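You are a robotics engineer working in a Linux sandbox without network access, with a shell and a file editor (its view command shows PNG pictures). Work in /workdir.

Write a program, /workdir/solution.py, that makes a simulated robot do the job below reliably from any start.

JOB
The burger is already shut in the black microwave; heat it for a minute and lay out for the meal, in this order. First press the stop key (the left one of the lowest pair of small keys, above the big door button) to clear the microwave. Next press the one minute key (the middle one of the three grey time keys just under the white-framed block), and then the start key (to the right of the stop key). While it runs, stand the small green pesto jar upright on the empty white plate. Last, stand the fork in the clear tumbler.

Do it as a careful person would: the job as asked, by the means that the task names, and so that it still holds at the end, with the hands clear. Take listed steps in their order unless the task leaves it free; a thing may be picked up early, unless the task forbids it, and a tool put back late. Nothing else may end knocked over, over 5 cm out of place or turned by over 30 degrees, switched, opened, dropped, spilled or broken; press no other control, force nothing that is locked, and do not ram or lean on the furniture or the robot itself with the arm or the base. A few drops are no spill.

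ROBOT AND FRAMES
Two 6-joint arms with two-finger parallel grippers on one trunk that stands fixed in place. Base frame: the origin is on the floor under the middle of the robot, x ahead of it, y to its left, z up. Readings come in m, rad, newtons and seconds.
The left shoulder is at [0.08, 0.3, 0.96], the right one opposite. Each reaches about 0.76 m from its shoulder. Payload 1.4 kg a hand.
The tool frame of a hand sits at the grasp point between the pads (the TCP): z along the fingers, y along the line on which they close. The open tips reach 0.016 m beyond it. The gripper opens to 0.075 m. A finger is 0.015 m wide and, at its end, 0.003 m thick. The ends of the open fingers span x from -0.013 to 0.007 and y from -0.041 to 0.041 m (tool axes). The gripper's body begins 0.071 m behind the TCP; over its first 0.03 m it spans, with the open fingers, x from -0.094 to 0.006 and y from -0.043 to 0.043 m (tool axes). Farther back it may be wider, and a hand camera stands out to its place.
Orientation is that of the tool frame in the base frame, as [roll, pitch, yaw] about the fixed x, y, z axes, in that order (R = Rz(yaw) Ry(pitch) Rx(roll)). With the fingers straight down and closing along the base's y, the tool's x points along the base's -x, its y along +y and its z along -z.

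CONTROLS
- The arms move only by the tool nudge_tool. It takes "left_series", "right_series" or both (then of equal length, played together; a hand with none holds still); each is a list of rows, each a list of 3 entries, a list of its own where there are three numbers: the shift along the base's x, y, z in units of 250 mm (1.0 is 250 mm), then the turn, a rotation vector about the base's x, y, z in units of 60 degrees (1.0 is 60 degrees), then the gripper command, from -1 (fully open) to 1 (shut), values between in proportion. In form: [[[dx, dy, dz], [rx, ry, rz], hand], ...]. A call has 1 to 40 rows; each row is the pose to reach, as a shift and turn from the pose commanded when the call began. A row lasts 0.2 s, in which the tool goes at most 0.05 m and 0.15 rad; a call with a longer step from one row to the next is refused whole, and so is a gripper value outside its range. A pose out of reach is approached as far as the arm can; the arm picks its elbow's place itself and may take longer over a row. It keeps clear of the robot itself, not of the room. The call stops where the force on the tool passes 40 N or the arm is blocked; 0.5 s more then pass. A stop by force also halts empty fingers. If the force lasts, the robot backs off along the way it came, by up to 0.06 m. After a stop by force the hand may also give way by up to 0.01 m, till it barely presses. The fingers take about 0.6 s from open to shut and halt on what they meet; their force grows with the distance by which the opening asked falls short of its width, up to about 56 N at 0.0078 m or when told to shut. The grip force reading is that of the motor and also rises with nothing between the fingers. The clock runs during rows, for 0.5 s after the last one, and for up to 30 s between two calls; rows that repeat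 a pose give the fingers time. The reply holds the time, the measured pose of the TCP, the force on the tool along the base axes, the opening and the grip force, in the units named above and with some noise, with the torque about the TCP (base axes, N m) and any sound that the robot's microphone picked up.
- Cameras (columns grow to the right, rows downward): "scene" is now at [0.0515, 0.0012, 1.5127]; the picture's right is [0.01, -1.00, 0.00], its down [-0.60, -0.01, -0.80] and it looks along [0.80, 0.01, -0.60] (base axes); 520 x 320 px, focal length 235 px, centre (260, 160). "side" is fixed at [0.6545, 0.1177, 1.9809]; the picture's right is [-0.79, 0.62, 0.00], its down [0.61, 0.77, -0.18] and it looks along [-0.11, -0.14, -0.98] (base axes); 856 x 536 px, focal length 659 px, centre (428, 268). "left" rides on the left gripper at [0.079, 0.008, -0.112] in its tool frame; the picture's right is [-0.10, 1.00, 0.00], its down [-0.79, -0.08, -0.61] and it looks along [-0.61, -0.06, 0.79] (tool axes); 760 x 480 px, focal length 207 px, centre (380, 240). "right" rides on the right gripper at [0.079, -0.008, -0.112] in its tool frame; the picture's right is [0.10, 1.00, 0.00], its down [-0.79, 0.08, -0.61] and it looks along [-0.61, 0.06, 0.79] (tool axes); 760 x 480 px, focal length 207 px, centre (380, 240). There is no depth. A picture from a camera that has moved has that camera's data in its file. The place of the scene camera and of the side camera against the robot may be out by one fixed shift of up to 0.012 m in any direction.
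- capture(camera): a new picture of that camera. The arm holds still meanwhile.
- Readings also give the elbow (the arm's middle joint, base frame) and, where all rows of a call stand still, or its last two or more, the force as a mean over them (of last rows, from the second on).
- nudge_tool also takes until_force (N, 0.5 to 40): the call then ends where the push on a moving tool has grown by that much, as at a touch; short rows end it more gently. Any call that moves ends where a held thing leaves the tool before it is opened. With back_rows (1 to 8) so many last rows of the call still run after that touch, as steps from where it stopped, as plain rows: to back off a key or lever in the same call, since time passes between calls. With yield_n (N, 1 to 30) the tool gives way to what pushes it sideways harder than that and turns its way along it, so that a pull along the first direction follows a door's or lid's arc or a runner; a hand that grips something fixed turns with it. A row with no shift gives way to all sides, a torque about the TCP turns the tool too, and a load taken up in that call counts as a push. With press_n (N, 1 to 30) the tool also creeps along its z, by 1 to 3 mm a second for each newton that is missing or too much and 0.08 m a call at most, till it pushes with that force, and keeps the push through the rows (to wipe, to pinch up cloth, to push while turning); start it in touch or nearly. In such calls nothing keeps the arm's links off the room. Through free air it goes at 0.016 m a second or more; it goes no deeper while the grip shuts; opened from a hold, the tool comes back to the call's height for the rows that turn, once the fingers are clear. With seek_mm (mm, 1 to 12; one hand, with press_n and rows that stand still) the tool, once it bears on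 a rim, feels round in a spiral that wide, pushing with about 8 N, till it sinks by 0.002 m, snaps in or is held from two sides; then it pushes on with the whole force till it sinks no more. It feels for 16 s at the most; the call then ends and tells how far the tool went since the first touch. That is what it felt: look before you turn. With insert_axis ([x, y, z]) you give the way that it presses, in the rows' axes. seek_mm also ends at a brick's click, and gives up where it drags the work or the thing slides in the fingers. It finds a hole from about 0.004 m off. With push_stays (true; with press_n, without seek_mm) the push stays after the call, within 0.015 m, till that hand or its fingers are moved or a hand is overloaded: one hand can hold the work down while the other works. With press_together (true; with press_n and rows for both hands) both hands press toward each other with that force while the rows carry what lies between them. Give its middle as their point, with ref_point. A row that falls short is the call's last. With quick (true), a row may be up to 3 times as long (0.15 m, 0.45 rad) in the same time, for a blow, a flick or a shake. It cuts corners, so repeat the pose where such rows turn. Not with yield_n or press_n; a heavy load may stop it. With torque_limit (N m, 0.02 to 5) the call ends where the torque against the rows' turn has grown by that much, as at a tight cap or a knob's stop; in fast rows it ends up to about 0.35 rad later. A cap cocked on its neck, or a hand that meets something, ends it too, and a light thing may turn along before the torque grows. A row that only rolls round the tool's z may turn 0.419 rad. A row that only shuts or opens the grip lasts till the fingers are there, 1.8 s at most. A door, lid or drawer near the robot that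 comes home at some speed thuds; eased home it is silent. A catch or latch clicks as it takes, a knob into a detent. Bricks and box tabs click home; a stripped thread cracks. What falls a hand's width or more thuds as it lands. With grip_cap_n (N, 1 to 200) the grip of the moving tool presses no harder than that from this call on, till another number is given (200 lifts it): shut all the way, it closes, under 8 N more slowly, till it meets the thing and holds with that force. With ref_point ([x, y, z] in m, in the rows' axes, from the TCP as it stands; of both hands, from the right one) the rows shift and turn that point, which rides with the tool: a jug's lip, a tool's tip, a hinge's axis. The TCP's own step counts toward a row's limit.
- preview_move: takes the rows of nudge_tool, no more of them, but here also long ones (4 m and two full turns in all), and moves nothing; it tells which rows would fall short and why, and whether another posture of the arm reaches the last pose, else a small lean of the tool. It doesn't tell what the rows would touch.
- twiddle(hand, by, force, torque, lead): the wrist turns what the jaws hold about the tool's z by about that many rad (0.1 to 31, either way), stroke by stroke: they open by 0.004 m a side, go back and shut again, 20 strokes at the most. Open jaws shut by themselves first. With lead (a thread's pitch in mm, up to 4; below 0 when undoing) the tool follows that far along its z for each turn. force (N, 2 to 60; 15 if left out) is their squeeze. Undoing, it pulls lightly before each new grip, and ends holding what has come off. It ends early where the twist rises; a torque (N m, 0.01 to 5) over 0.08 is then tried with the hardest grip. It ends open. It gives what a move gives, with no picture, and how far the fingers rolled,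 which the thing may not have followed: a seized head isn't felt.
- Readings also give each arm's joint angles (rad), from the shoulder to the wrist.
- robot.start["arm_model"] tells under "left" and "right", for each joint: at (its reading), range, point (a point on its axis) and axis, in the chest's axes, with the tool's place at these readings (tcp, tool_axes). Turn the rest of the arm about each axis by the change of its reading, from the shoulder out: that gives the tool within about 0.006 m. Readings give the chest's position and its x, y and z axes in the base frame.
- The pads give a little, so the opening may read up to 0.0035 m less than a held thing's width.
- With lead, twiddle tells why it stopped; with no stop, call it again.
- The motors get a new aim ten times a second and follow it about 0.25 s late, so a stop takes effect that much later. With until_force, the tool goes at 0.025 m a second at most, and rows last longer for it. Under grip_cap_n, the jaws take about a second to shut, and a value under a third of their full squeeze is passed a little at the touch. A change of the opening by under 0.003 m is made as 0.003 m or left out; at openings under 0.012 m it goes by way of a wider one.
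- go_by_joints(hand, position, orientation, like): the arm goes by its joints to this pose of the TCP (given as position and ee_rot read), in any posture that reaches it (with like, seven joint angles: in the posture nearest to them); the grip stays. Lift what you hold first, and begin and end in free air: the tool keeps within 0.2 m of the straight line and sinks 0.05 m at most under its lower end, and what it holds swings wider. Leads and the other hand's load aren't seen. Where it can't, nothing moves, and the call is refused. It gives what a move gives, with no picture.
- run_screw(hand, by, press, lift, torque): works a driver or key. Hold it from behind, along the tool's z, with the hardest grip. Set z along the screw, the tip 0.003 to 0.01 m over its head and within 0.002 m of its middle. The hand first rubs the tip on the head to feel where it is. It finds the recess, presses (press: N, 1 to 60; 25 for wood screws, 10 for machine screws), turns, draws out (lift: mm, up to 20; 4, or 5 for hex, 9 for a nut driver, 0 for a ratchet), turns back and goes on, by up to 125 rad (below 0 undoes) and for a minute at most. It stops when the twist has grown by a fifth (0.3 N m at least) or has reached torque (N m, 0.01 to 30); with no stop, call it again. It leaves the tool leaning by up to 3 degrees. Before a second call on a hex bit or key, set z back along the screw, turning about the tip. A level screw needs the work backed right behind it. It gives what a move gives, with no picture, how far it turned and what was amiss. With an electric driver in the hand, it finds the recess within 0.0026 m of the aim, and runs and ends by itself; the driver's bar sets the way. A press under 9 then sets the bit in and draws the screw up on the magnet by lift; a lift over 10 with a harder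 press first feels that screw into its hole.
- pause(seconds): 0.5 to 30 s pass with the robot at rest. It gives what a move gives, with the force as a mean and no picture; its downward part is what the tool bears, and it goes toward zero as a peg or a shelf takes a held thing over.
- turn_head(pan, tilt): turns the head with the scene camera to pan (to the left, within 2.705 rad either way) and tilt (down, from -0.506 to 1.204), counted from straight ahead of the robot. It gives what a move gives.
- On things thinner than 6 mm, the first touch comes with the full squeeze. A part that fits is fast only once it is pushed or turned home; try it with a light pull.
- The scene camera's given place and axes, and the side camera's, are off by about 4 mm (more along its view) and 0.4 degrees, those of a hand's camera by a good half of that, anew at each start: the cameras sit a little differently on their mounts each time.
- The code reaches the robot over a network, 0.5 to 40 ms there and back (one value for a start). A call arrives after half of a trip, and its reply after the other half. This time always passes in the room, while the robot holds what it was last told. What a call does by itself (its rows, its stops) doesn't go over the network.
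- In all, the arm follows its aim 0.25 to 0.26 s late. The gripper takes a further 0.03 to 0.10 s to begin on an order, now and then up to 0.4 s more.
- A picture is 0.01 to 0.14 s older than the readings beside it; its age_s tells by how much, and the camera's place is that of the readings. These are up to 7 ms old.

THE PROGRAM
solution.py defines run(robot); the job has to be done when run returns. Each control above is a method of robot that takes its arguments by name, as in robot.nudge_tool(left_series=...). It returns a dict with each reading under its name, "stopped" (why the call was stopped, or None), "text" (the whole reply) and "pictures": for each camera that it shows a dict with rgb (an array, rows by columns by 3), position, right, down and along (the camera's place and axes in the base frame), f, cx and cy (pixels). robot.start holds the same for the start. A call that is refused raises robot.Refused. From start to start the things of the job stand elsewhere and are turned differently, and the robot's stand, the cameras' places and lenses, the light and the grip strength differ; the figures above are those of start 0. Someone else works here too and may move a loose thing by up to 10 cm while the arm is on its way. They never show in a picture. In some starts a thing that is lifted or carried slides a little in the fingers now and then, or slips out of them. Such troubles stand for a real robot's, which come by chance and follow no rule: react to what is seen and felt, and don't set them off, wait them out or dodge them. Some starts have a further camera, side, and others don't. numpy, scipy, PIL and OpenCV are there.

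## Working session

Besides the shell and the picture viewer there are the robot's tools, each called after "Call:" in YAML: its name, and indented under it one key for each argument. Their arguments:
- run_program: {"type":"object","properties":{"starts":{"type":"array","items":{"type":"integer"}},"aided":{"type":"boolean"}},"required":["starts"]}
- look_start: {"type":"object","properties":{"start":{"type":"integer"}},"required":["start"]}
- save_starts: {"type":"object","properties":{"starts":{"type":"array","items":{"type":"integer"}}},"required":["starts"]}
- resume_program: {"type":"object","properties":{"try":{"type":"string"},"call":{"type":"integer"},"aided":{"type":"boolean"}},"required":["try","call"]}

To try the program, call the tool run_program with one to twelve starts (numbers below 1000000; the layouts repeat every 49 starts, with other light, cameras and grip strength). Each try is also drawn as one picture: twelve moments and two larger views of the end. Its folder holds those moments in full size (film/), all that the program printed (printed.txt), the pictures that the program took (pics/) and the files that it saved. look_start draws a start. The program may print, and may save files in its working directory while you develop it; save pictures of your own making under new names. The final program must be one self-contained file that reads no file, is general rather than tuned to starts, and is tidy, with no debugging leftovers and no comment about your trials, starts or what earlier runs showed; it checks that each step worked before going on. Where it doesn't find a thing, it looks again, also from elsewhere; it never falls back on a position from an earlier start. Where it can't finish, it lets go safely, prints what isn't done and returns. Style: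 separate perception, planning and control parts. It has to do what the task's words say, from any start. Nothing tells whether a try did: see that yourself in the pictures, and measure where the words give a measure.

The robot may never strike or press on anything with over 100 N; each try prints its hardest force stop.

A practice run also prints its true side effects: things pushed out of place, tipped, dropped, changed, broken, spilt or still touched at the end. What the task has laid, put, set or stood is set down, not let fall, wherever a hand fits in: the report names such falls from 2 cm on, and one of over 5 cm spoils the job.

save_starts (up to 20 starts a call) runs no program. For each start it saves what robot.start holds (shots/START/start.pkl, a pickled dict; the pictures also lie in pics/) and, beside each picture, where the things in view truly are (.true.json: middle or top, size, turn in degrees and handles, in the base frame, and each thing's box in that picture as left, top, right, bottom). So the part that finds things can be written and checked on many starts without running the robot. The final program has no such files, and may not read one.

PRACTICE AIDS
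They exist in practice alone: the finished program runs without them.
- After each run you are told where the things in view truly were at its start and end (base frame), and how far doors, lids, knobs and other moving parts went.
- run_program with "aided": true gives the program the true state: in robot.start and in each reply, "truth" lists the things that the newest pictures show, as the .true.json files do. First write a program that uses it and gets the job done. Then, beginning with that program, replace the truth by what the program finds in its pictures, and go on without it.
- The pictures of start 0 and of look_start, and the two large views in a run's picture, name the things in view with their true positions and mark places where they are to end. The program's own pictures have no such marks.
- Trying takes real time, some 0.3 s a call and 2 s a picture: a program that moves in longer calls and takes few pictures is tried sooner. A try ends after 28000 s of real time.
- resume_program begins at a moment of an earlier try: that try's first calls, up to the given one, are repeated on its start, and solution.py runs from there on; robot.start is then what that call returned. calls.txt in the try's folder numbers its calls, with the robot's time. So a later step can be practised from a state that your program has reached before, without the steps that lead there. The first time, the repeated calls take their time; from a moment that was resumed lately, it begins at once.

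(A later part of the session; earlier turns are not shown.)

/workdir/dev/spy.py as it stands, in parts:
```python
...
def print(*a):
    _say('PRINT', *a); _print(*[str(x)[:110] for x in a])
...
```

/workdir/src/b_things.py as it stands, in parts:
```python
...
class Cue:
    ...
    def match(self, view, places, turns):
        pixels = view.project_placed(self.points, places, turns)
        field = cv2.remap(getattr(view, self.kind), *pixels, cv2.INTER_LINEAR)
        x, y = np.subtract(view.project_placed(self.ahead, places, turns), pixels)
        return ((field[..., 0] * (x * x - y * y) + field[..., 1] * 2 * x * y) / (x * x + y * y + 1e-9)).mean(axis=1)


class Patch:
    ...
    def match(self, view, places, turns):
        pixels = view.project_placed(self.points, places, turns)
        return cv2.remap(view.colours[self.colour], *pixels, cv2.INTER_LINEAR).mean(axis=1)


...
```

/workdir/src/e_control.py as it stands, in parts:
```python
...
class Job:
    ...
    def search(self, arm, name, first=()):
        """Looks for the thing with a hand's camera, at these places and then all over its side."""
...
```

View /workdir/m1.png

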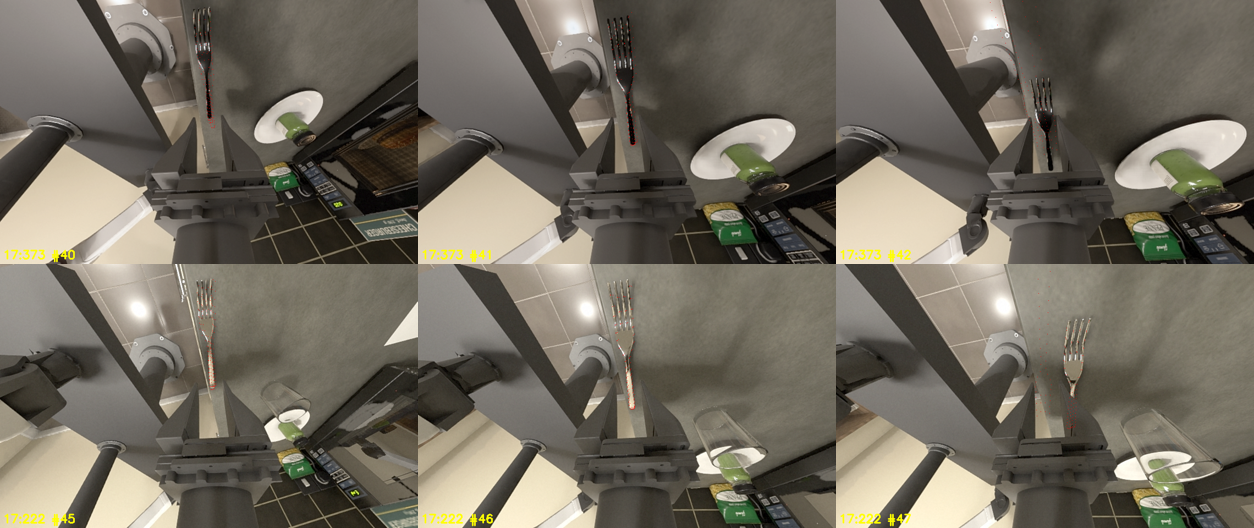

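```bash
cd /workdir; python - <<'EOF'
import glob,re
import numpy as np
for f in sorted(glob.glob('runs/01[1-7]*/log.txt')):
    L=open(f).read().split('\n'); last=''; out=[]; P={}
    for i,l in enumerate(L):
        if re.match(r'\d',l): last=l
        m=re.match(r'\s+TRUE (.*) \((-?\d+) (-?\d+) (-?\d+)\)',l)
        if m and re.search(r'(travel|steer|push|park|look)',last) and not re.search('carry|place_|set_|withdraw|fork_in',last) and ' in(' not in last:
            p=re.search(r' p\((\S+) (\S+) (\S+)\)',last)
            d=np.linalg.norm(np.array(p.groups(),float)-np.array(m.groups()[1:],float)) if p else -1
            out.append('%s %s@%s d%.0f'%(m.group(1)[-4:],last.split()[0],last.split()[1].split('/')[-1],d))
    if out: print(f[5:-8],'|'.join(out[:3]))
EOF
```

```text
011_start1  jar 82.2@steer d23
011_start15 fork 122.6@steer d36
011_start18  jar 60.0@steer d17|fork 101.1@steer d28
011_start33  jar 56.2@steer d17|fork 76.7@steer d77|fork 79.5@travel d253
011_start48  jar 69.1@steer d29|fork 146.3@steer d31
013_start134  jar 13.3@push d187| jar 16.4@push d209| jar 29.1@push d198
014_start159  jar 77.1@steer d5
014_start180  jar 66.2@push d171| jar 67.4@push d179
015_start180  jar 28.9@push d171| jar 30.1@push d180
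015_start201 fork 74.6@steer d61|fork 77.6@steer d89
016_start315 fork 74.6@steer d84|fork 74.6@steer d87|fork 78.3@travel d257
016_start317  jar 42.9@steer d13
017_start222 fork 103.4@steer d64|fork 103.4@steer d66|fork 106.4@steer d52
017_start315 fork 73.9@steer d86
017_start346 fork 74.9@steer d85|fork 79.2@travel d230
017_start368 fork 73.0@steer d80
017_start373 fork 73.3@steer d68|fork 76.3@steer d60
```

```bash
cd /workdir && wc -l src/*.py && cat build.py && ls runs | tail -5 && cat src/a_head.py src/d_plan.py
```

```text
   88 src/a_head.py
  473 src/b_things.py
  153 src/c_panel.py
  294 src/d_plan.py
  594 src/e_control.py
 1602 total
import sys,glob
s=''.join(open(f).read() for f in sorted(glob.glob('/workdir/src/*.py')))
for a in sys.argv[1:]:
    if a.endswith('.py'): s+='\n'+open(a).read()
if 'final' not in sys.argv: s+=open('/workdir/dev/spy.py').read()
open('/workdir/solution.py','w').write(s); compile(s,'s','exec')
017_start368
017_start370
017_start372
017_start373
017_start374
"""Heat the burger for a minute, stand the pesto jar on the plate and the fork in the tumbler.

The file has four parts: geometry, perception (pictures to places), planning (places to hand
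poses and paths) and control (the moves, and the steps of the job with their checks).
Lengths are in metres unless a name or comment says mm; headings and pitches are in degrees.
"""
from contextlib import suppress
from copy import copy
from dataclasses import dataclass, replace
from functools import cache, cached_property, partial
from itertools import product
from typing import Callable, NamedTuple

import cv2
import numpy as np
from scipy.optimize import least_squares
from scipy.spatial.transform import Rotation

# ======================================================================================
# Geometry
# ======================================================================================

UP = np.array([0.0, 0.0, 1.0])
COUNTER = 0.90          # height of the counter top
PLATE_FLOOR = 0.009     # of the plate's flat middle, over the counter
TUMBLER_FLOOR = 0.011
TUMBLER_RIM = 0.092
FINGERTIP = 0.016       # beyond the TCP
FULL_OPENING = 0.075


def turn(vector):
    return Rotation.from_rotvec(vector).as_matrix()


def turn_between(first, second):
    return Rotation.from_matrix(second @ np.swapaxes(first, -1, -2)).as_rotvec()


def level(heading):
    """The level unit vector with this heading."""
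    return np.array([np.cos(np.radians(heading)), np.sin(np.radians(heading)), 0.0])


def heading_of(vector):
    return np.degrees(np.arctan2(vector[..., 1], vector[..., 0]))


def at_height(place, z):
    return np.array([place[0], place[1], z])


def apart(first, second):
    """Distance as seen from above."""
    return np.linalg.norm((first - second)[..., :2], axis=-1)


def tool_axes(heading, pitch, roll=0.0):
    """Fingers toward the heading and pitched down; at roll 0 the camera is under them."""
    return Rotation.from_euler("ZYZ", [heading, 90 + pitch, roll], degrees=True).as_matrix()


class Pose(NamedTuple):
    position: np.ndarray
    axes: np.ndarray

    def shifted(self, shift):
        return Pose(self.position + shift, self.axes)

    def backed(self, distance):
        """Drawn back along the fingers."""
        return self.shifted(-distance * self.axes[:, 2])

    def carry(self, points):
        """Points given in tool axes, in the base frame."""
        return self.position + points @ self.axes.T

    def local(self, points):
        return (points - self.position) @ self.axes

    def then(self, other):
        """The pose that is `other` as seen from this one."""
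        return Pose(self.carry(other.position), self.axes @ other.axes)

    def seen_from(self, other):
        return Pose(other.local(self.position), other.axes.T @ self.axes)


# ======================================================================================
# Planning
# ======================================================================================

class Setback(Exception):
    """Something didn't go as planned; the step may start over."""


class Kinematics:
    """One arm's six moving joints, for reach checks and for paths that are straight in the joints."""
    JOINTS = [0, 1, 3, 4, 5, 6]

    def __init__(self, start, side):
        model, chest = start["arm_model"][side], np.array(start["chest position"])
        self.zero, self.limits, points, axes = (np.array(model[key], float)[self.JOINTS] for key in ("at", "range", "point", "axis"))
        self.points, self.axes = points + chest, axes / np.linalg.norm(axes, axis=1, keepdims=True)
        self.tool = Pose(model["tcp"] + chest, Rotation.from_matrix(np.array(model["tool_axes"]).T).as_matrix())

    def forward(self, angles):
        """For rows of joint angles: the TCP, the tool axes, and the joints' points and axes."""
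        turned, shift, points, axes = np.tile(np.eye(3), (len(angles), 1, 1)), np.zeros((len(angles), 3)), [], []
        for point, axis, change in zip(self.points, self.axes, (angles - self.zero).T):
            points.append(turned @ point + shift)
            axes.append(turned @ axis)
            turned = turned @ turn(np.outer(change, axis))
            shift = points[-1] - turned @ point
        return turned @ self.tool.position + shift, turned @ self.tool.axes, np.stack(points, 1), np.stack(axes, 1)

    def solve(self, poses):
        """Joint angles for each pose, and whether they reach it with some play left."""
        positions, orientations = (np.array(part) for part in zip(*poses))
        angles = np.tile([0, 0.3, 1.6, 0.3, 1.57, 0], (len(poses), 1))
        for _ in range(25):
            tcp, tool, points, axes = self.forward(angles)
            error = np.c_[positions - tcp, 0.2 * turn_between(tool, orientations)]
            rates = np.concatenate([np.cross(axes, tcp[:, None] - points), 0.2 * axes], 2)
            step = np.linalg.solve(rates @ rates.transpose(0, 2, 1) + 1e-4 * np.eye(6), rates @ error[..., None])[..., 0]
            step /= np.maximum(1, 2 * np.abs(step).max(axis=1, keepdims=True))
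            angles = np.clip(angles + step, *self.limits.T)
        play = np.minimum(angles - self.limits[:, 0], self.limits[:, 1] - angles).min(axis=1)
        return angles, (np.linalg.norm(error, axis=1) < 1e-3) & (play > 0.06) & (angles[:, 2] > 0.5)

    def strain(self, choices):
        """For each choice, a list of poses: endless if one is out of reach, else a cost for a nearly straight, wobbly arm."""
        angles, reached = self.solve([pose for poses in choices for pose in poses])
        costs = np.where(reached, 30 * np.maximum(0, 0.9 - angles[:, 2]), np.inf)
        return costs.reshape(len(choices), -1).max(axis=1)

    def heading_to(self, place):
        return heading_of(place - self.points[0])

    def distance_to(self, place):
        return apart(place, self.points[0])

    def wrist(self, poses):
        """Points round the joint at the forearm's end, which the tool's pose alone doesn't fix."""
        ball = np.vstack([arc(52 * np.cos(angle), 52 * np.sin(angle), 13) for angle in (0, -0.6, -1.2)]) / 1000
        return (self.forward(self.solve(poses)[0])[2][:, 3, None] + ball).reshape(-1, 3)

    def overhead(self, start, end, points):
        """A path that lifts these points of the hand over all loose things, swings across and comes down."""
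        first, last = self.solve([start, end])[0]
        raised = np.linspace(first, last, 12)
        for _ in range(3):
            tcp, axes, joints, _ = self.forward(raised)
            lowest = tcp[:, 2] + (axes[:, 2] @ points.T).min(axis=1)
            raised[:, 1] -= np.maximum(0, CLEAR_HEIGHT - lowest) / apart(tcp, joints[:, 1])
        corners = np.vstack([first, raised, last])
        tcp, axes = self.forward(corners)[:2]
        rows = np.r_[0, rows_needed(np.diff(tcp, axis=0), turn_between(axes[:-1], axes[1:]), 0.049).cumsum()]
        marks = np.linspace(0, rows[-1], int(1.05 * rows[-1]) + 2)[1:]
        stops = map(Pose, *self.forward(np.column_stack([np.interp(marks, rows, joint) for joint in corners.T]))[:2])
        return straight(start, *stops, step=0.049)


def rows_needed(shift, turning, step):
    return np.maximum(np.linalg.norm(shift, axis=-1) / step, np.linalg.norm(turning, axis=-1) / 0.149)


def straight(start, *stops, step=0.04):
    """Poses along straight lines from the start through the stops."""
    path = []
    for begin, end in zip((start, *stops), stops):
        shift, turning = end.position - begin.position, turn_between(begin.axes, end.axes)
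        parts = np.linspace(0, 1, int(0.999 * rows_needed(shift, turning, step)) + 2)[1:]
        path += [Pose(begin.position + shift * part, turn(turning * part) @ begin.axes) for part in parts]
    return path


def hand_points(opening):
    """Points on the outside of the fingers, the gripper's body, the camera and the wrist."""
    fingers = [(x, side * (500 * opening + out), z) for side in (-1, 1)
               for x, out, z in ((0, 4, 16), (5, 12, -17), (-25, 12, -17), (6, 22, -55), (-30, 22, -55), (-65, 22, -60))]
    body = list(product((-94, -60, -27, 6), (-43, 0, 43), (-71, -101)))
    camera = list(product((35, 65, 95), (-20, 20), (-98, -126)))
    wrist = [(-44 + x, y, z) for x, y, _ in arc(38, 0, 7) for z in (-150, -200)]
    return np.array(fingers + body + camera + wrist) / 1000


class Obstacle(NamedTuple):
    foot: np.ndarray
    radius: float
    height: float


def swept(poses, opening):
    return np.vstack([pose.carry(hand_points(opening)) for pose in poses])


def clearance(points, obstacles):
    gaps = [(apart(points, foot) - radius, points[:, 2] - foot[2] - height) for foot, radius, height in obstacles]
    return min(np.where(np.minimum(*gap) > 0, np.hypot(*gap), np.maximum(*gap)).min() for gap in gaps)


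def crowding(points, obstacles):
    """The cost of having these points of the robot close to the obstacles."""
    return 3000 * max(0.0, 0.025 - clearance(points, obstacles))


def cheapest(kinematics, choices, what):
    """Of (cost, poses, plan) choices, the plan of the cheapest whose poses are all in reach."""
    choices = sorted(choices, key=lambda choice: choice[0])
    for first in range(0, len(choices), 60):
        costs, poses, plans = zip(*choices[first:first + 60])
        costs = costs + kinematics.strain(poses)
        if costs.min() < np.inf:
            return plans[costs.argmin()]
    raise Setback(f"{what} is out of reach")


CLEAR_HEIGHT = COUNTER + 0.13
CAMERA = np.array([0.079, 0.0, -0.112])
WRIST = np.array([-0.044, 0.0, -0.24])
KEY_TIP = np.array([0.002, 0.0, 0.0165])
JAR_GRIP_DEPTH = 0.008      # the jar's axis lies this far behind the TCP
JAR_CARRY = 0.042           # its foot over the counter: clear of the plate's rim, and no long fall
JAR_LIFT = 0.075 * UP       # as commanded; the soft arm hangs lower
JAR_HULL = np.vstack([arc(31, 0, 9), arc(31, 90, 9)]) / 1000
FORK_OPENING = 0.032


def tip_pose(point, axes):
    return Pose(point - axes @ KEY_TIP, axes)


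def key_approach(panel, key, axes):
    """From above to just before a key."""
    u, v = KEYS[key]
    return [tip_pose(panel.point(u, height, -gap), axes) for height, gap in ((min(v, 25), 40), (v - 6, 34), (v, 27))]


def key_axes(panel, pitch, roll):
    """From the left, with the camera beside the fingers, and allowing for the panel's seeming tilt."""
    return panel.axes.T @ panel.upright.axes @ tool_axes(heading_of(panel.axes[2]) - 16, pitch, roll)


def key_sweep(kinematics, panel, key, slant):
    """Points of the hand and the wrist on their way to the key."""
    axes = key_axes(panel.upright, *slant)
    poses = key_approach(panel.upright, key, axes) + [tip_pose(panel.upright.point(*KEYS[key]), axes)]
    return np.vstack([swept(poses, 0), kinematics.wrist(poses)])


def plan_key_slant(kinematics, panel, key, obstacles):
    """Pitch and roll for a key, and the room they leave. Fingers skid least with the wrist low, but it has to clear the things."""
    choices = []
    for slant in product(range(8, 21, 3), (95, 75, 60)):
        room = clearance(key_sweep(kinematics, panel, key, slant), obstacles)
        pressed = tip_pose(panel.point(*KEYS[key], 12), key_axes(panel, *slant))
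        choices.append((slant[0] - 0.25 * slant[1] - 2000 * min(room, 0.025), [pressed], (slant, room)))
    return cheapest(kinematics, choices, f"the {key} key")


def plan_spare_spot(kinematics, panel, jar, bareness_at):
    """A bare spot beside the jar where it is out of the wrist's way to the keys."""
    points = np.vstack([key_sweep(kinematics, panel, key, (11, 95)) for key in KEYS])
    spots = [jar + (x, y, 0) for x in (0, -0.03, -0.06) for y in np.arange(-0.24, 0.25, 0.02)]
    return min(spots, key=lambda spot: 100 * apart(spot, jar) - 400 * min(bareness_at(spot), 0.85) + crowding(points, [Obstacle(spot, 0.04, 0.09)]))


def key_stroke(start, panel, reach):
    """One push by `reach` mm and back; it rises by as much as the fingers would skid down under a high wrist."""
    rise = -0.07 * (start.axes @ WRIST * 1000) @ panel.axes[1] - 2
    marks = [(0, reach - 3), (rise, reach), (rise, reach), (rise + 4, reach - 10), (rise + 10, reach - 20), (rise + 20, reach - 32)]
    return [start.shifted(np.array([0, -up, inward]) @ panel.axes / 1000) for up, inward in marks]


def plan_overview(kinematics, place):
    """A pose from which the hand's camera shows the counter round this place."""
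    choices, outward = [], kinematics.heading_to(place)
    for pitch, distance in product(range(45, 91, 5), (0.34, 0.38)):
        axes = tool_axes(outward, pitch)
        camera = place - distance * tool_axes(outward, pitch - 10)[:, 2]
        pose = Pose(camera - axes @ CAMERA, axes)
        choices.append((abs(pitch - 75) + 100 * (0.38 - distance), [pose], pose))
    return cheapest(kinematics, choices, "a view of the counter")


def jar_pose(foot, axes):
    """The grip: well below the jar's shoulder, as far as that leaves the camera clear of the counter."""
    height = np.clip(0.027 - axes[2] @ (0.095, 0, -0.098), 0.037, 0.05)
    return Pose(foot + height * UP + JAR_GRIP_DEPTH * axes[:, 2], axes)


def jar_overlook(foot, axes):
    return jar_pose(foot, axes).backed(0.13).shifted(0.045 * UP)


def plan_jar_grip(kinematics, jar, plate, obstacles):
    """Tool axes with which the jar can be both taken and stood on the plate."""
    choices, outward = [], kinematics.heading_to(plate)
    for pitch, swerve, short in product((30, 33, 36, 39, 42, 46, 52, 60), (0, -15, 15, -30, 30), (0, 0.012, 0.025)):
        axes = tool_axes(kinematics.heading_to(jar) + swerve, pitch)
        grip, over_plate = jar_pose(jar, axes), jar_pose(plate - short * level(outward), tool_axes(outward, pitch))
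        poses = [grip, jar_overlook(jar, axes), grip.backed(0.09), grip.shifted(JAR_LIFT), over_plate.shifted(JAR_LIFT)]
        cost = abs(pitch - 42) + abs(swerve) + 800 * short + crowding(swept(poses[:3], FULL_OPENING), obstacles)
        choices.append((cost, poses, axes))
    return cheapest(kinematics, choices, "the jar or the plate")


def plan_set_down(kinematics, held, spot, obstacles):
    """The pose that stands the jar, which has the pose `held` in tool axes, on this spot or a little short of it."""
    choices, outward = [], kinematics.heading_to(spot)
    for swerve, short in product((0, -15, 15, -30, 30), (0, 0.006, 0.012, 0.018, 0.025, 0.032)):
        axes = turn(np.radians(outward + swerve - heading_of(held.axes[2])) * UP) @ held.axes.T
        pose = Pose(spot - short * level(outward) - axes @ held.position, axes)
        poses = [pose, pose.shifted(JAR_LIFT - PLATE_FLOOR * UP), pose.backed(0.08)]
        choices.append((abs(swerve) + 600 * short + crowding(swept(poses, FULL_OPENING), obstacles), poses, pose))
    return cheapest(kinematics, choices, "the jar's place")


@dataclass
class ForkGrip:
    """A way to take the fork; the end on the camera's side will go down into the tumbler."""
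    tines_down: bool
    tilt: float     # of the fingers, along the fork and away from its lower end
    lean: float     # of the fingers, across the fork

    @property
    def along(self):
        return -0.033 if self.tines_down else 0.007

    def pose(self, fork):
        """With the fingertips on the counter."""
        low_end = level(fork.heading + (0 if self.tines_down else 180))
        upright = np.c_[low_end, np.cross(-UP, low_end), -UP]
        axes = upright @ Rotation.from_euler("XY", [self.lean, -self.tilt], degrees=True).as_matrix()
        spot = fork.place + self.along * level(fork.heading) + 0.007 * UP
        return Pose(spot - (FINGERTIP - 0.007 / -axes[2, 2]) * axes[:, 2], axes)

    def overlook(self, fork, distance, outward=None):
        """Drawn back so that the camera sees all of the fork; with a heading, raised toward it for reach."""
        pose = self.pose(fork)
        if outward is not None:
            pose = Pose(pose.position, turn(np.radians(12) * level(outward - 90)) @ pose.axes)
        pose = pose.backed(distance)
        x, _, z = pose.local(fork.pose.carry(FORK_HULL)).T
        return pose.shifted(max(0.0, (x - 0.2 * z - 0.09).max()) * pose.axes[:, 0])


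def plan_fork_grip(kinematics, fork, obstacles):
    choices, outward = [], kinematics.heading_to(fork.place)
    for tines_down, tilt, lean in product((True, False), range(-10, 36, 5), range(-30, 31, 5)):
        grip = ForkGrip(tines_down, tilt, lean)
        poses = [grip.pose(fork), grip.pose(fork).backed(0.04), grip.overlook(fork, 0.055), grip.overlook(fork, 0.12, outward)]
        cost = abs(tilt) + 1.5 * abs(lean) + 5 * (not tines_down) + crowding(swept(poses, FORK_OPENING), obstacles)
        choices.append((cost, poses, grip))
    return cheapest(kinematics, choices, "the fork")


def tumbler_overlook(kinematics, tumbler):
    """Beside the tumbler, so that a held fork doesn't hide it."""
    heading = kinematics.heading_to(tumbler)
    return Pose(tumbler + 0.215 * UP - 0.07 * level(heading) + 0.07 * level(heading + 90), tool_axes(heading + 10, 45))


def plan_insertion(kinematics, outline, tumbler, obstacles):
    """Poses for the fork with this outline in tool axes: its end over the tumbler's middle, and on the floor."""
    run = outline[outline[:, 0].argmax()] - outline[outline[:, 0].argmin()]
    tilt = np.degrees(np.arctan2(-run[2], run[0]))
    choices = []
    for pitch, swerve in product(range(-16, 45, 4), (0, -15, 15, -30, 30)):
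        axes = tool_axes(kinematics.heading_to(tumbler) + swerve, pitch)
        hanging = outline @ axes.T
        lowest = hanging[:, 2].min()
        inside, end = hanging[hanging[:, 2] < lowest + TUMBLER_RIM], hanging[hanging[:, 2] < lowest + 0.01]
        entry = Pose(tumbler + TUMBLER_RIM * UP - at_height(end.mean(axis=0), lowest), axes)
        rest = Pose(tumbler + TUMBLER_FLOOR * UP - at_height((inside.min(axis=0) + inside.max(axis=0)) / 2, lowest), axes)
        poses = [rest, entry.shifted(0.05 * UP), rest.backed(0.07)]
        cost = 0.1 * (pitch + tilt - 18) ** 2 + abs(swerve) + crowding(swept(poses, 0.05), [*obstacles, Obstacle(tumbler, 1.0, 0.005)])
        choices.append((cost, poses, (entry, rest)))
    return cheapest(kinematics, choices, "the tumbler")
```

```bash
cd /workdir && cat src/e_control.py
```

```text
# ======================================================================================
# Control: the robot
# ======================================================================================

class Machine:
    """The robot with its newest readings."""

    def __init__(self, robot):
        self.robot, self.readings = robot, robot.start
        self.left, self.right = Arm(self, "left"), Arm(self, "right")
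        self.head = None

    @property
    def clock(self):
        return self.readings["clock"]

    def move(self, paths):
        """Plays a path for each of the given arms."""
        length = max(map(len, paths.values()))
        paths = {arm: path + path[-1:] * (length - len(path)) for arm, path in paths.items()}
        for first in range(0, length, 40):
            parts = {arm: path[first:first + 40] for arm, path in paths.items()}
            try:
                self.readings = self.robot.nudge_tool(**{f"{arm.side}_series": arm.rows(part) for arm, part in parts.items()})
            except self.robot.Refused as refusal:
                raise Setback(f"a move was refused: {refusal}") from refusal
            stopped, short = self.readings["stopped"], "out of reach" in self.readings["text"]
            for arm, part in parts.items():
                if stopped or short:
                    arm.aim = arm.pose
                else:
                    arm.aim = part[-1]
                    arm.lag, arm.droop = arm.aim.position - arm.pose.position, arm.aim.axes @ arm.pose.axes.T
            if stopped or short and any(apart(arm.aim.position, path[-1].position) > 0.02 for arm, path in paths.items()):
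                raise Setback(f"a move was cut short: {stopped or 'out of reach'}")

    def wait_until(self, clock):
        while self.clock < clock:
            self.readings = self.robot.pause(seconds=float(np.clip(clock - self.clock, 0.5, 30)))

    def heard(self, sound):
        return any(line.startswith("heard") and sound in line for line in self.readings["text"].splitlines())

    def picture(self, camera):
        return self.robot.capture(camera=camera)["pictures"][camera]

    def look(self, head=(0.0, 0.8)):
        """The head camera's picture with the head at this pan and tilt, less the arms."""
        if head != self.head:
            self.readings, self.head = self.robot.turn_head(pan=head[0], tilt=head[1]), head
        view = View(self.picture("scene"))
        for arm in (self.left, self.right):
            for part in arm.parts():
                view.hide(part)
        return view


class Load(NamedTuple):
    """A thing in the hand."""
    pose: Pose              # in tool axes
    hull: np.ndarray        # points in its own axes
    finder: Callable        # finds that pose anew in the hand's picture
    taken_at: Pose          # the hand's pose when it took it
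    ground: float           # the counter's height there, by this hand's readings

    @property
    def points(self):
        return self.pose.carry(self.hull)


class Arm:
    def __init__(self, machine, side):
        self.machine, self.side = machine, side
        self.kinematics = Kinematics(machine.robot.start, side)
        self.aim = self.pose            # the commanded pose
        self.lag = np.zeros(3)          # by how much the soft joints stay behind it
        self.droop = np.eye(3)          # the same for the turn
        self.opening = FULL_OPENING     # as commanded
        self.load = None
        self.camera_offset = np.zeros(3)

    def reading(self, name):
        return self.machine.readings[f"{self.side}_{name}"]

    @property
    def pose(self):
        return Pose(np.array(self.reading("position")), Rotation.from_euler("xyz", self.reading("ee_rot")).as_matrix())

    @property
    def width(self):
        return self.reading("gripper_width")

    @property
    def holds(self):
        return self.load is not None and self.width > 0.002

    @property
    def parked(self):
        return np.linalg.norm(self.pose.position - PARK[self.side].position) < 0.05

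    def parts(self):
        """Sets of points that span the gripper, the camera with its stalk, and the forearm."""
        points = self.pose.carry(hand_points(self.width))
        corners = 0.045 * np.vstack([np.eye(3), -np.eye(3)])
        return points[:36], points[36:48], np.vstack([points[48:], self.reading("elbow") + corners])

    def rows(self, path):
        grip = 1 - 2 * self.opening / FULL_OPENING
        return [[((pose.position - self.aim.position) / 0.25).tolist(),
                 (turn_between(self.aim.axes, pose.axes) / np.radians(60)).tolist(), grip] for pose in path]

    def follow(self, path):
        self.machine.move({self: path})

    def go(self, *stops, step=0.04):
        self.follow(straight(self.aim, *stops, step=step))

    def route(self, pose):
        points = hand_points(self.opening)
        return self.kinematics.overhead(self.aim, pose, np.vstack([points, self.load.points]) if self.holds else points)

    def travel(self, pose):
        self.follow(self.route(pose))

    def shift(self, shift, step=0.04):
        self.go(self.aim.shifted(shift), step=step)

    def steer(self, pose, step=0.02):
        """Goes to the pose, allowing for the lag."""
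        self.go(Pose(pose.position + self.lag, self.droop @ pose.axes), step=step)

    def settle(self, pose, within=0.003):
        for _ in range(2):
            if np.linalg.norm(pose.position - self.pose.position) > within:
                self.steer(pose)

    def lower(self, floor):
        """Sinks in short steps till the hand rests on something, which is expected near the height `floor`.

        Returns how far the command went on beyond the touch.
        """
        stalled = 0.0
        while stalled < (0.008 if self.pose.position[2] < floor + 0.012 else 0.03):
            before = self.pose.position[2]
            if before < floor - 0.025:
                break
            step = np.clip(before - floor - 0.008, 0.006, 0.016)
            self.shift(-step * UP, step=0.006)
            sunk = before - self.pose.position[2]
            stalled = stalled + step - sunk if sunk < 0.6 * step else 0.0
        return stalled

    def set_down(self, floor):
        """Lowers the load till it stands, and eases off the push."""
        self.shift(self.lower(floor) * UP, step=0.01)

    def set_fingers(self, opening):
        self.opening, self.load = opening, None
        self.follow([self.aim] * 2)

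    def grip(self, load, least, most):
        """Shuts on a thing whose width lies between least and most."""
        self.set_fingers(0.0)
        if not least < self.width < most:
            raise Setback("the fingers did not close on the thing")
        self.load = load

    def release(self):
        """Opens just enough to be free of anything between the fingers."""
        self.set_fingers(min(FULL_OPENING, self.width + 0.025) if self.width > self.opening + 0.002 else self.opening)

    def finger_look(self, picture):
        return (picture, *self.pose, self.width)

    def look(self, hide_load=True):
        picture, pose = dict(self.machine.picture(self.side)), self.pose
        picture["position"] = picture["position"] + pose.axes @ self.camera_offset
        view = hand_view(picture, *pose, self.width)
        if self.holds and hide_load:
            view.hide(pose.carry(self.load.points))
        return view

    def check_hold(self):
        """Allows for a slide of the load between the pads."""
        self.load = self.load._replace(pose=self.load.finder(self.look(hide_load=False), self.pose, self.load.pose))


# ======================================================================================
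# Control: the job
# ======================================================================================

PARK = {"left": Pose(np.array([0.16, 0.58, 1.15]), tool_axes(70, 40)),
        "right": Pose(np.array([0.30, -0.33, 1.20]), tool_axes(0, 5))}
HEAD_POSES = [(0.0, 0.8), (-0.35, 0.6), (0.35, 0.85)]
LOOKOUTS = {"left": [(0.45, 0.27), (0.55, 0.15), (0.42, 0.08)], "right": [(0.47, -0.22), (0.52, -0.05)]}
SHAPES = {"jar": jar_shape, "plate": plate_shape, "tumbler": tumbler_shape}
SIZES = {"jar": (0.03, 0.09), "plate": (0.1, 0.02), "tumbler": (0.04, TUMBLER_RIM)}
ENOUGH = {"jar": (0.42, 0.42), "plate": (0.45, 0.45), "tumbler": (0.29, 0.4), "fork": (0.4, 0.55)}    # scores: head, hand
ATTEMPTS = 5


class Job:
    def __init__(self, robot):
        self.machine = Machine(robot)
        self.arms = self.left, self.right = self.machine.left, self.machine.right
        self.known = {}         # where each thing was last seen
        self.panel = None
        self.slants = {}        # the hand's pitch and roll for each key
        self.room_needed = 0.016
        self.keyed = False      # whether a time may have been entered
        self.started = None     # when the microwave began to run
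        self.spare_spot = None  # where the jar waits if it is in the way of the keys
        self.tines_down = None  # how the fork went into the tumbler

    # ---- looking

    def spot(self, view, name, near=None, reach=0.14, z=COUNTER):
        """The thing in this picture, or None."""
        if name == "fork":
            sighting = find_fork(view, self.known["tumbler"], near, reach)
        else:
            sighting = find_round(view, SHAPES[name], near, reach, z)
        if sighting.score < ENOUGH[name][view.pivot is not None]:
            return None
        self.known[name] = at_height(sighting.place, COUNTER)
        return sighting

    def search(self, arm, name, first=()):
        """Looks for the thing with a hand's camera, at these places and then all over its side."""
        for place in [*first, *(at_height(lookout, COUNTER) for lookout in LOOKOUTS[arm.side])]:
            arm.travel(plan_overview(arm.kinematics, place))
            sighting = self.spot(arm.look(), name, place, 0.16)
            if sighting:
                return sighting
        return None

    def survey(self, name):
        """Finds the thing anew, with the head camera or else with the hands'."""
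        if any(self.spot(self.machine.look(head), name) for head in HEAD_POSES):
            return
        for arm in self.arms[::-1] if name in ("jar", "plate") else self.arms:
            if not arm.holds:
                sighting = self.search(arm, name)
                self.park(arm)
                if sighting:
                    return
        raise Setback(f"the {name} is not to be seen")

    def glance(self, name):
        return self.spot(self.machine.look(), name, self.known[name])

    def obstacles(self, *names):
        return [Obstacle(self.known[name], *SIZES[name]) for name in names]

    # ---- getting ready, and clear

    def park(self, *arms):
        self.machine.move({arm: arm.route(PARK[arm.side]) for arm in arms})

    def get_ready(self):
        start = self.machine.robot.start
        looks = {arm: [arm.finger_look(start["pictures"][arm.side])] for arm in self.arms}
        self.park(*self.arms)
        for arm in self.arms:
            arm.camera_offset = camera_offset(looks[arm] + [arm.finger_look(self.machine.picture(arm.side))])[0]
        for name in ("plate", "jar", "tumbler"):
            self.survey(name)

    def withdraw(self, arm):
        """Takes an empty hand out from between the things."""
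        if arm.parked:
            return
        with suppress(Setback):
            arm.release()
            if arm.pose.position[2] < CLEAR_HEIGHT + 0.05:
                arm.steer(arm.pose.backed(0.06))
        with suppress(Setback):
            self.park(arm)

    def put_back(self, arm):
        with suppress(Setback):
            arm.travel(arm.load.taken_at.shifted(0.04 * UP))
            arm.set_down(arm.load.taken_at.position[2])
        arm.release()

    def attempt(self, step):
        """Runs a step, and after a setback clears the empty hands and starts over."""
        for tries_left in reversed(range(ATTEMPTS)):
            try:
                return step()
            except Setback as setback:
                print(f"Setback: {setback}.")
                for arm in self.arms:
                    if arm.holds and not tries_left:
                        self.put_back(arm)
                    if not arm.holds:
                        self.withdraw(arm)
                if not tries_left:
                    raise

    # ---- the microwave

    def see_panel(self):
        """Brings the panel's place up to date and tells the minutes on its display."""
        for _ in range(4):
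            view, before = self.right.look(), self.panel
            panel = track_panel(view, before)
            jump = np.linalg.norm(panel.origin - before.origin)
            if panel.score > 0.5 and jump < 0.12:
                self.panel = panel
                if jump < 0.02:
                    return read_minutes(view, panel)
        self.panel = None
        raise Setback("the microwave's keys are not to be seen")

    def face_panel(self):
        """Brings the hand before the panel and plans its ways to the keys; tells how much room they leave."""
        if self.panel is None:
            panels = (find_panel(self.machine.look(head)) for head in HEAD_POSES)
            self.panel = next((panel for panel in panels if panel and panel.score > 0.35), None)
        if self.panel is None:
            raise Setback("the microwave's panel is not to be seen")
        arm = self.right
        arm.opening = 0.0
        heading = arm.kinematics.heading_to(self.panel.origin)
        arm.travel(tip_pose(self.panel.origin - 0.14 * level(heading) + 0.05 * UP, tool_axes(heading - 20, 20, 95)))
        self.see_panel()
        plans = {key: plan_key_slant(arm.kinematics, self.panel, key, self.obstacles("jar", "plate")) for key in KEYS}
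        self.slants = {key: slant for key, (slant, _) in plans.items()}
        return min(room for _, room in plans.values())

    def make_room(self):
        """Faces the keys; if the jar stands in the wrist's way to them, it is put aside first."""
        arm = self.right
        if not arm.holds:
            self.survey("jar")
            if self.face_panel() > self.room_needed:
                return
            self.park(arm)
            self.spare_spot = plan_spare_spot(arm.kinematics, self.panel, self.known["jar"], partial(bareness, self.machine.look()))
            self.take_jar(arm)
        self.carry_jar(arm, self.spare_spot)
        self.set_jar_down(arm, at_height(self.spare_spot, arm.load.ground))
        if not self.spot(arm.look(), "jar", self.spare_spot):
            raise Setback("the jar is not seen standing where it was put aside")
        self.face_panel()

    def push(self, key, depth):
        """Closes in on the key look by look and pushes it once, by `depth` mm; tells whether it clicked."""
        arm = self.right
        arm.go(*key_approach(self.panel, key, key_axes(self.panel, *self.slants[key])))
        for _ in range(8):
            if "leant on" in self.machine.readings["text"] or arm.lag[2] < -0.022:
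                self.room_needed += 0.015
                raise Setback("the arm is held up on its way to the keys")
            self.see_panel()
            tip = self.panel.locate(arm.pose.carry(KEY_TIP))
            miss, gap = np.subtract(KEYS[key], tip[:2]) - (0, 1.2), -tip[2]
            if gap < 4.5:
                break
            arm.shift(np.r_[miss * (0.9 if gap > 8 else 0.5), 0.5 * gap] @ self.panel.axes / 1000, step=0.01)
        on_target = gap < 4.5 and (np.abs(miss) < (4.5, 3.5)).all()
        arm.follow(key_stroke(arm.aim, self.panel, gap + depth) if on_target else [arm.aim.backed(0.025)])
        return self.machine.heard("click")

    def leave_keys(self):
        self.right.go(tip_pose(self.panel.point(0, 10, -55), key_axes(self.panel, 14, 95)))

    def press(self, key, wanted=None):
        """Pushes the key, deeper each time, till it clicks or the display shows the wanted minutes."""
        for depth in (3, 3, 4, 5, 6):
            clicked = self.push(key, depth)
            if clicked and wanted is None:
                return
            for _ in range(3 if wanted else 0):
                if self.see_panel() == wanted:
                    return
                self.leave_keys()
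            if clicked:
                break
        raise Setback(f"the {key} key did not work")

    def start_microwave(self):
        self.make_room()
        self.press("stop")
        if self.keyed:      # a running microwave is only paused by the first press
            self.press("stop")
        self.keyed = True
        self.press("one minute", " 1")
        self.press("start", " 0")
        self.started = self.machine.clock
        self.leave_keys()

    # ---- the jar

    def take_jar(self, arm):
        """Closes in on the jar look by look, and grips it."""
        arm.opening = FULL_OPENING
        for _ in range(3):
            jar = self.known["jar"]
            axes = plan_jar_grip(arm.kinematics, jar, self.known["plate"], self.obstacles("plate", "tumbler"))
            arm.travel(jar_overlook(jar, axes))
            seen = self.spot(arm.look(), "jar", jar)
            if not seen:
                break
            if apart(seen.place, jar) > 0.035:
                continue
            for distance, leash, enough in ((0.095, 0.008, 0.42), (0.055, 0.004, 0.25)):
                arm.steer(jar_pose(seen.place, axes).backed(distance))
                seen = track_round(arm.look(), jar_shape, seen.place, leash)
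                if seen.score < enough:
                    arm.go(jar_overlook(jar, axes))
                    break
            else:
                arm.steer(jar_pose(seen.place, axes))
                arm.settle(jar_pose(seen.place, axes))
                held = seen.pose.seen_from(arm.pose)
                held = Pose(held.position * (1, 0, 1), held.axes)
                return arm.grip(Load(held, JAR_HULL, find_held_jar, arm.pose, seen.place[2]), 0.054, 0.066)
        raise Setback("the jar is not where it was")

    def carry_jar(self, arm, place):
        """Brings the jar low over the place; in short stretches, so that it drags nothing far if it slides down."""
        for _ in range(24):
            arm.check_hold()
            here, low = arm.pose, arm.load.ground + JAR_CARRY - arm.pose.carry(arm.load.pose.position)[2]
            goal = plan_set_down(arm.kinematics, arm.load.pose, at_height(place, arm.load.ground), self.obstacles("tumbler"))
            if low > 0.014:
                arm.steer(here.shifted(low * UP), step=0.015)
            elif apart(here.position, goal.position) > 0.015:
                stop = straight(here, goal, step=0.06)[0]
                arm.steer(Pose(at_height(stop.position, goal.position[2] + JAR_CARRY), stop.axes), step=0.025)
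            else:
                return
        raise Setback("the jar does not come along")

    def set_jar_down(self, arm, spot):
        pose = plan_set_down(arm.kinematics, arm.load.pose, spot, self.obstacles("tumbler"))
        arm.steer(pose.shifted(0.016 * UP))
        arm.set_down(pose.position[2])
        arm.release()
        arm.go(pose.backed(0.08), pose.backed(0.12).shifted(0.06 * UP))

    def place_jar(self, arm):
        """Carries the jar over the plate, makes sure of that, and sets it down in the middle."""
        for _ in range(3):
            if not self.glance("plate"):
                self.spot(arm.look(), "plate", self.known["plate"])
            self.carry_jar(arm, self.known["plate"])
            plate = track_round(arm.look(), plate_shape, self.known["plate"])
            if plate.score > 0.6 and apart(plate.place, self.known["plate"]) < 0.04:
                self.known["plate"] = at_height(plate.place, COUNTER)
                return self.set_jar_down(arm, plate.place + PLATE_FLOOR * UP)
        raise Setback("the plate is not where it was")

    def jar_on_plate(self, view):
        jar = self.spot(view, "jar", self.known["plate"], z=COUNTER + PLATE_FLOOR)
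        plate = self.spot(view, "plate", self.known["plate"])
        return bool(jar and plate and apart(jar.place, plate.place) < 0.045)

    def arm_for_jar(self):
        """The right arm, unless the jar or the plate is far off for it and nearer to the left."""
        left, right = (max(arm.kinematics.distance_to(self.known[name]) for name in ("jar", "plate")) for arm in self.arms)
        return self.left if right > max(0.6, left + 0.02) else self.right

    def stand_jar(self):
        arm = next((arm for arm in self.arms if arm.holds), None)
        if arm is None:
            if self.right.parked:
                if self.jar_on_plate(self.machine.look()):
                    return
                self.survey("jar")
            arm = self.arm_for_jar()
            if arm is self.left:
                self.park(self.right)
            self.take_jar(arm)
        self.place_jar(arm)
        if not self.jar_on_plate(arm.look()):
            raise Setback("the jar is not seen standing on the plate")
        self.park(arm)

    # ---- the fork

    def follow_fork(self, arm, fork, leash):
        """The fork as the hand sees it now, or None if it doesn't lie as it did."""
        view = arm.look()
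        seen = track_fork(view, fork, leash)
        rival = track_fork(view, find_fork(view, self.known["tumbler"], fork.place, 0.12))
        moved = rival.score > seen.score + 0.04 and apart(rival.place, seen.place) > 0.025
        return seen if seen.score > 0.63 and level(seen.heading) @ level(fork.heading) > 0.95 and not moved else None

    def take_fork(self, arm):
        """Closes in on the fork look by look, and grips it with the fingertips on the counter."""
        arm.opening = FORK_OPENING
        self.spot(self.machine.look(), "fork")
        for _ in range(3):
            fork = self.search(arm, "fork", [self.known["fork"]] if "fork" in self.known else [])
            if not fork:
                break
            grip = plan_fork_grip(arm.kinematics, fork, self.obstacles("tumbler", "jar", "plate"))
            arm.travel(grip.overlook(fork, 0.12, arm.kinematics.heading_to(fork.place)))
            for leash, distance in ((0.01, 0.055), (0.006, 0.022), (0.002, 0.012)):
                fork = self.follow_fork(arm, fork, leash)
                if not fork:
                    break
                pose = grip.pose(fork)
                arm.steer(grip.overlook(fork, distance) if distance > 0.03 else pose.backed(distance))
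            else:
                arm.lower(pose.position[2])
                arm.grip(Load(fork.pose.seen_from(pose), FORK_HULL, find_held_fork, pose, fork.place[2]), 0.003, 0.02)
                return arm.go(pose.backed(0.04), step=0.015)
        raise Setback("the fork is not to be seen")

    def check_fork(self, arm):
        """A fork that has swung in the fingers can't be aimed; it is laid down, to be taken anew."""
        before = arm.load.pose
        arm.check_hold()
        if np.linalg.norm(turn_between(before.axes, arm.load.pose.axes)) > 0.2:
            self.put_back(arm)
            raise Setback("the fork has swung in the fingers")

    def tumbler_stays(self, tumbler):
        if self.glance("tumbler") and apart(self.known["tumbler"], tumbler) > 0.035:
            raise Setback("the tumbler has been moved")
        self.known["tumbler"] = at_height(tumbler, COUNTER)

    def place_fork(self, arm):
        """Hangs the fork over the tumbler, makes sure of that, and lowers it to the floor."""
        for _ in range(3):
            expected = self.known["tumbler"]
            arm.travel(tumbler_overlook(arm.kinematics, expected))
            self.check_fork(arm)
            tumbler = self.spot(arm.look(), "tumbler", expected)
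            if not tumbler:
                self.survey("tumbler")
            elif apart(tumbler.place, expected) < 0.04:
                break
        else:
            raise Setback("the tumbler is not where it was")
        plan = partial(plan_insertion, arm.kinematics, tumbler=tumbler.place, obstacles=self.obstacles("jar", "plate"))
        arm.go(plan(arm.load.points)[0].shifted(0.04 * UP), step=0.03)
        self.check_fork(arm)
        entry, rest = plan(arm.load.points)
        arm.settle(entry.shifted(0.022 * UP))
        self.tumbler_stays(tumbler.place)
        arm.steer(entry.shifted(-0.025 * UP))
        arm.steer(rest.shifted(0.025 * UP))
        arm.set_down(rest.position[2])
        if abs(arm.pose.position[2] - rest.position[2]) > 0.022:
            raise Setback("the fork did not come to rest on the tumbler's floor")
        self.tumbler_stays(tumbler.place)
        self.tines_down = arm.load.pose.axes[0, 0] > 0
        arm.set_fingers(0.05)
        arm.go(rest.backed(0.09).shifted(0.015 * UP), rest.backed(0.12).shifted(0.08 * UP))

    def fork_in_tumbler(self, arm):
        for distance in (0, 0.05):
            arm.travel(tumbler_overlook(arm.kinematics, self.known["tumbler"]).backed(distance))
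            view = arm.look()
            tumbler = self.spot(view, "tumbler", self.known["tumbler"])
            if find_standing_fork(view, tumbler.place if tumbler else self.known["tumbler"], self.tines_down) > 0.6:
                return True
        return False

    def stand_fork(self):
        arm = self.left
        if not arm.holds:
            self.survey("tumbler")
            self.take_fork(arm)
        self.place_fork(arm)
        if not self.fork_in_tumbler(arm):
            raise Setback("the fork is not seen standing in the tumbler")
        self.park(arm)

    def finish(self):
        """Waits out the minute, and brings the jar back if it is then seen off the plate."""
        self.machine.wait_until(self.started + 60)
        view = self.machine.look()
        if not self.jar_on_plate(view) and self.spot(view, "jar") and apart(self.known["jar"], self.known["plate"]) > 0.07:
            self.stand_jar()


def run(robot):
    job = Job(robot)
    steps = {"finding the things": job.get_ready, "starting the microwave": job.start_microwave,
             "standing the jar on the plate": job.stand_jar, "standing the fork in the tumbler": job.stand_fork,
             "waiting for the microwave": job.finish}
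    for index, step in enumerate(steps.values()):
        try:
            job.attempt(step)
        except (Setback, robot.Refused) as trouble:
            print(f"Not done: {', '.join(list(steps)[index:])} ({trouble}).")
            return
    print("Done.")
```

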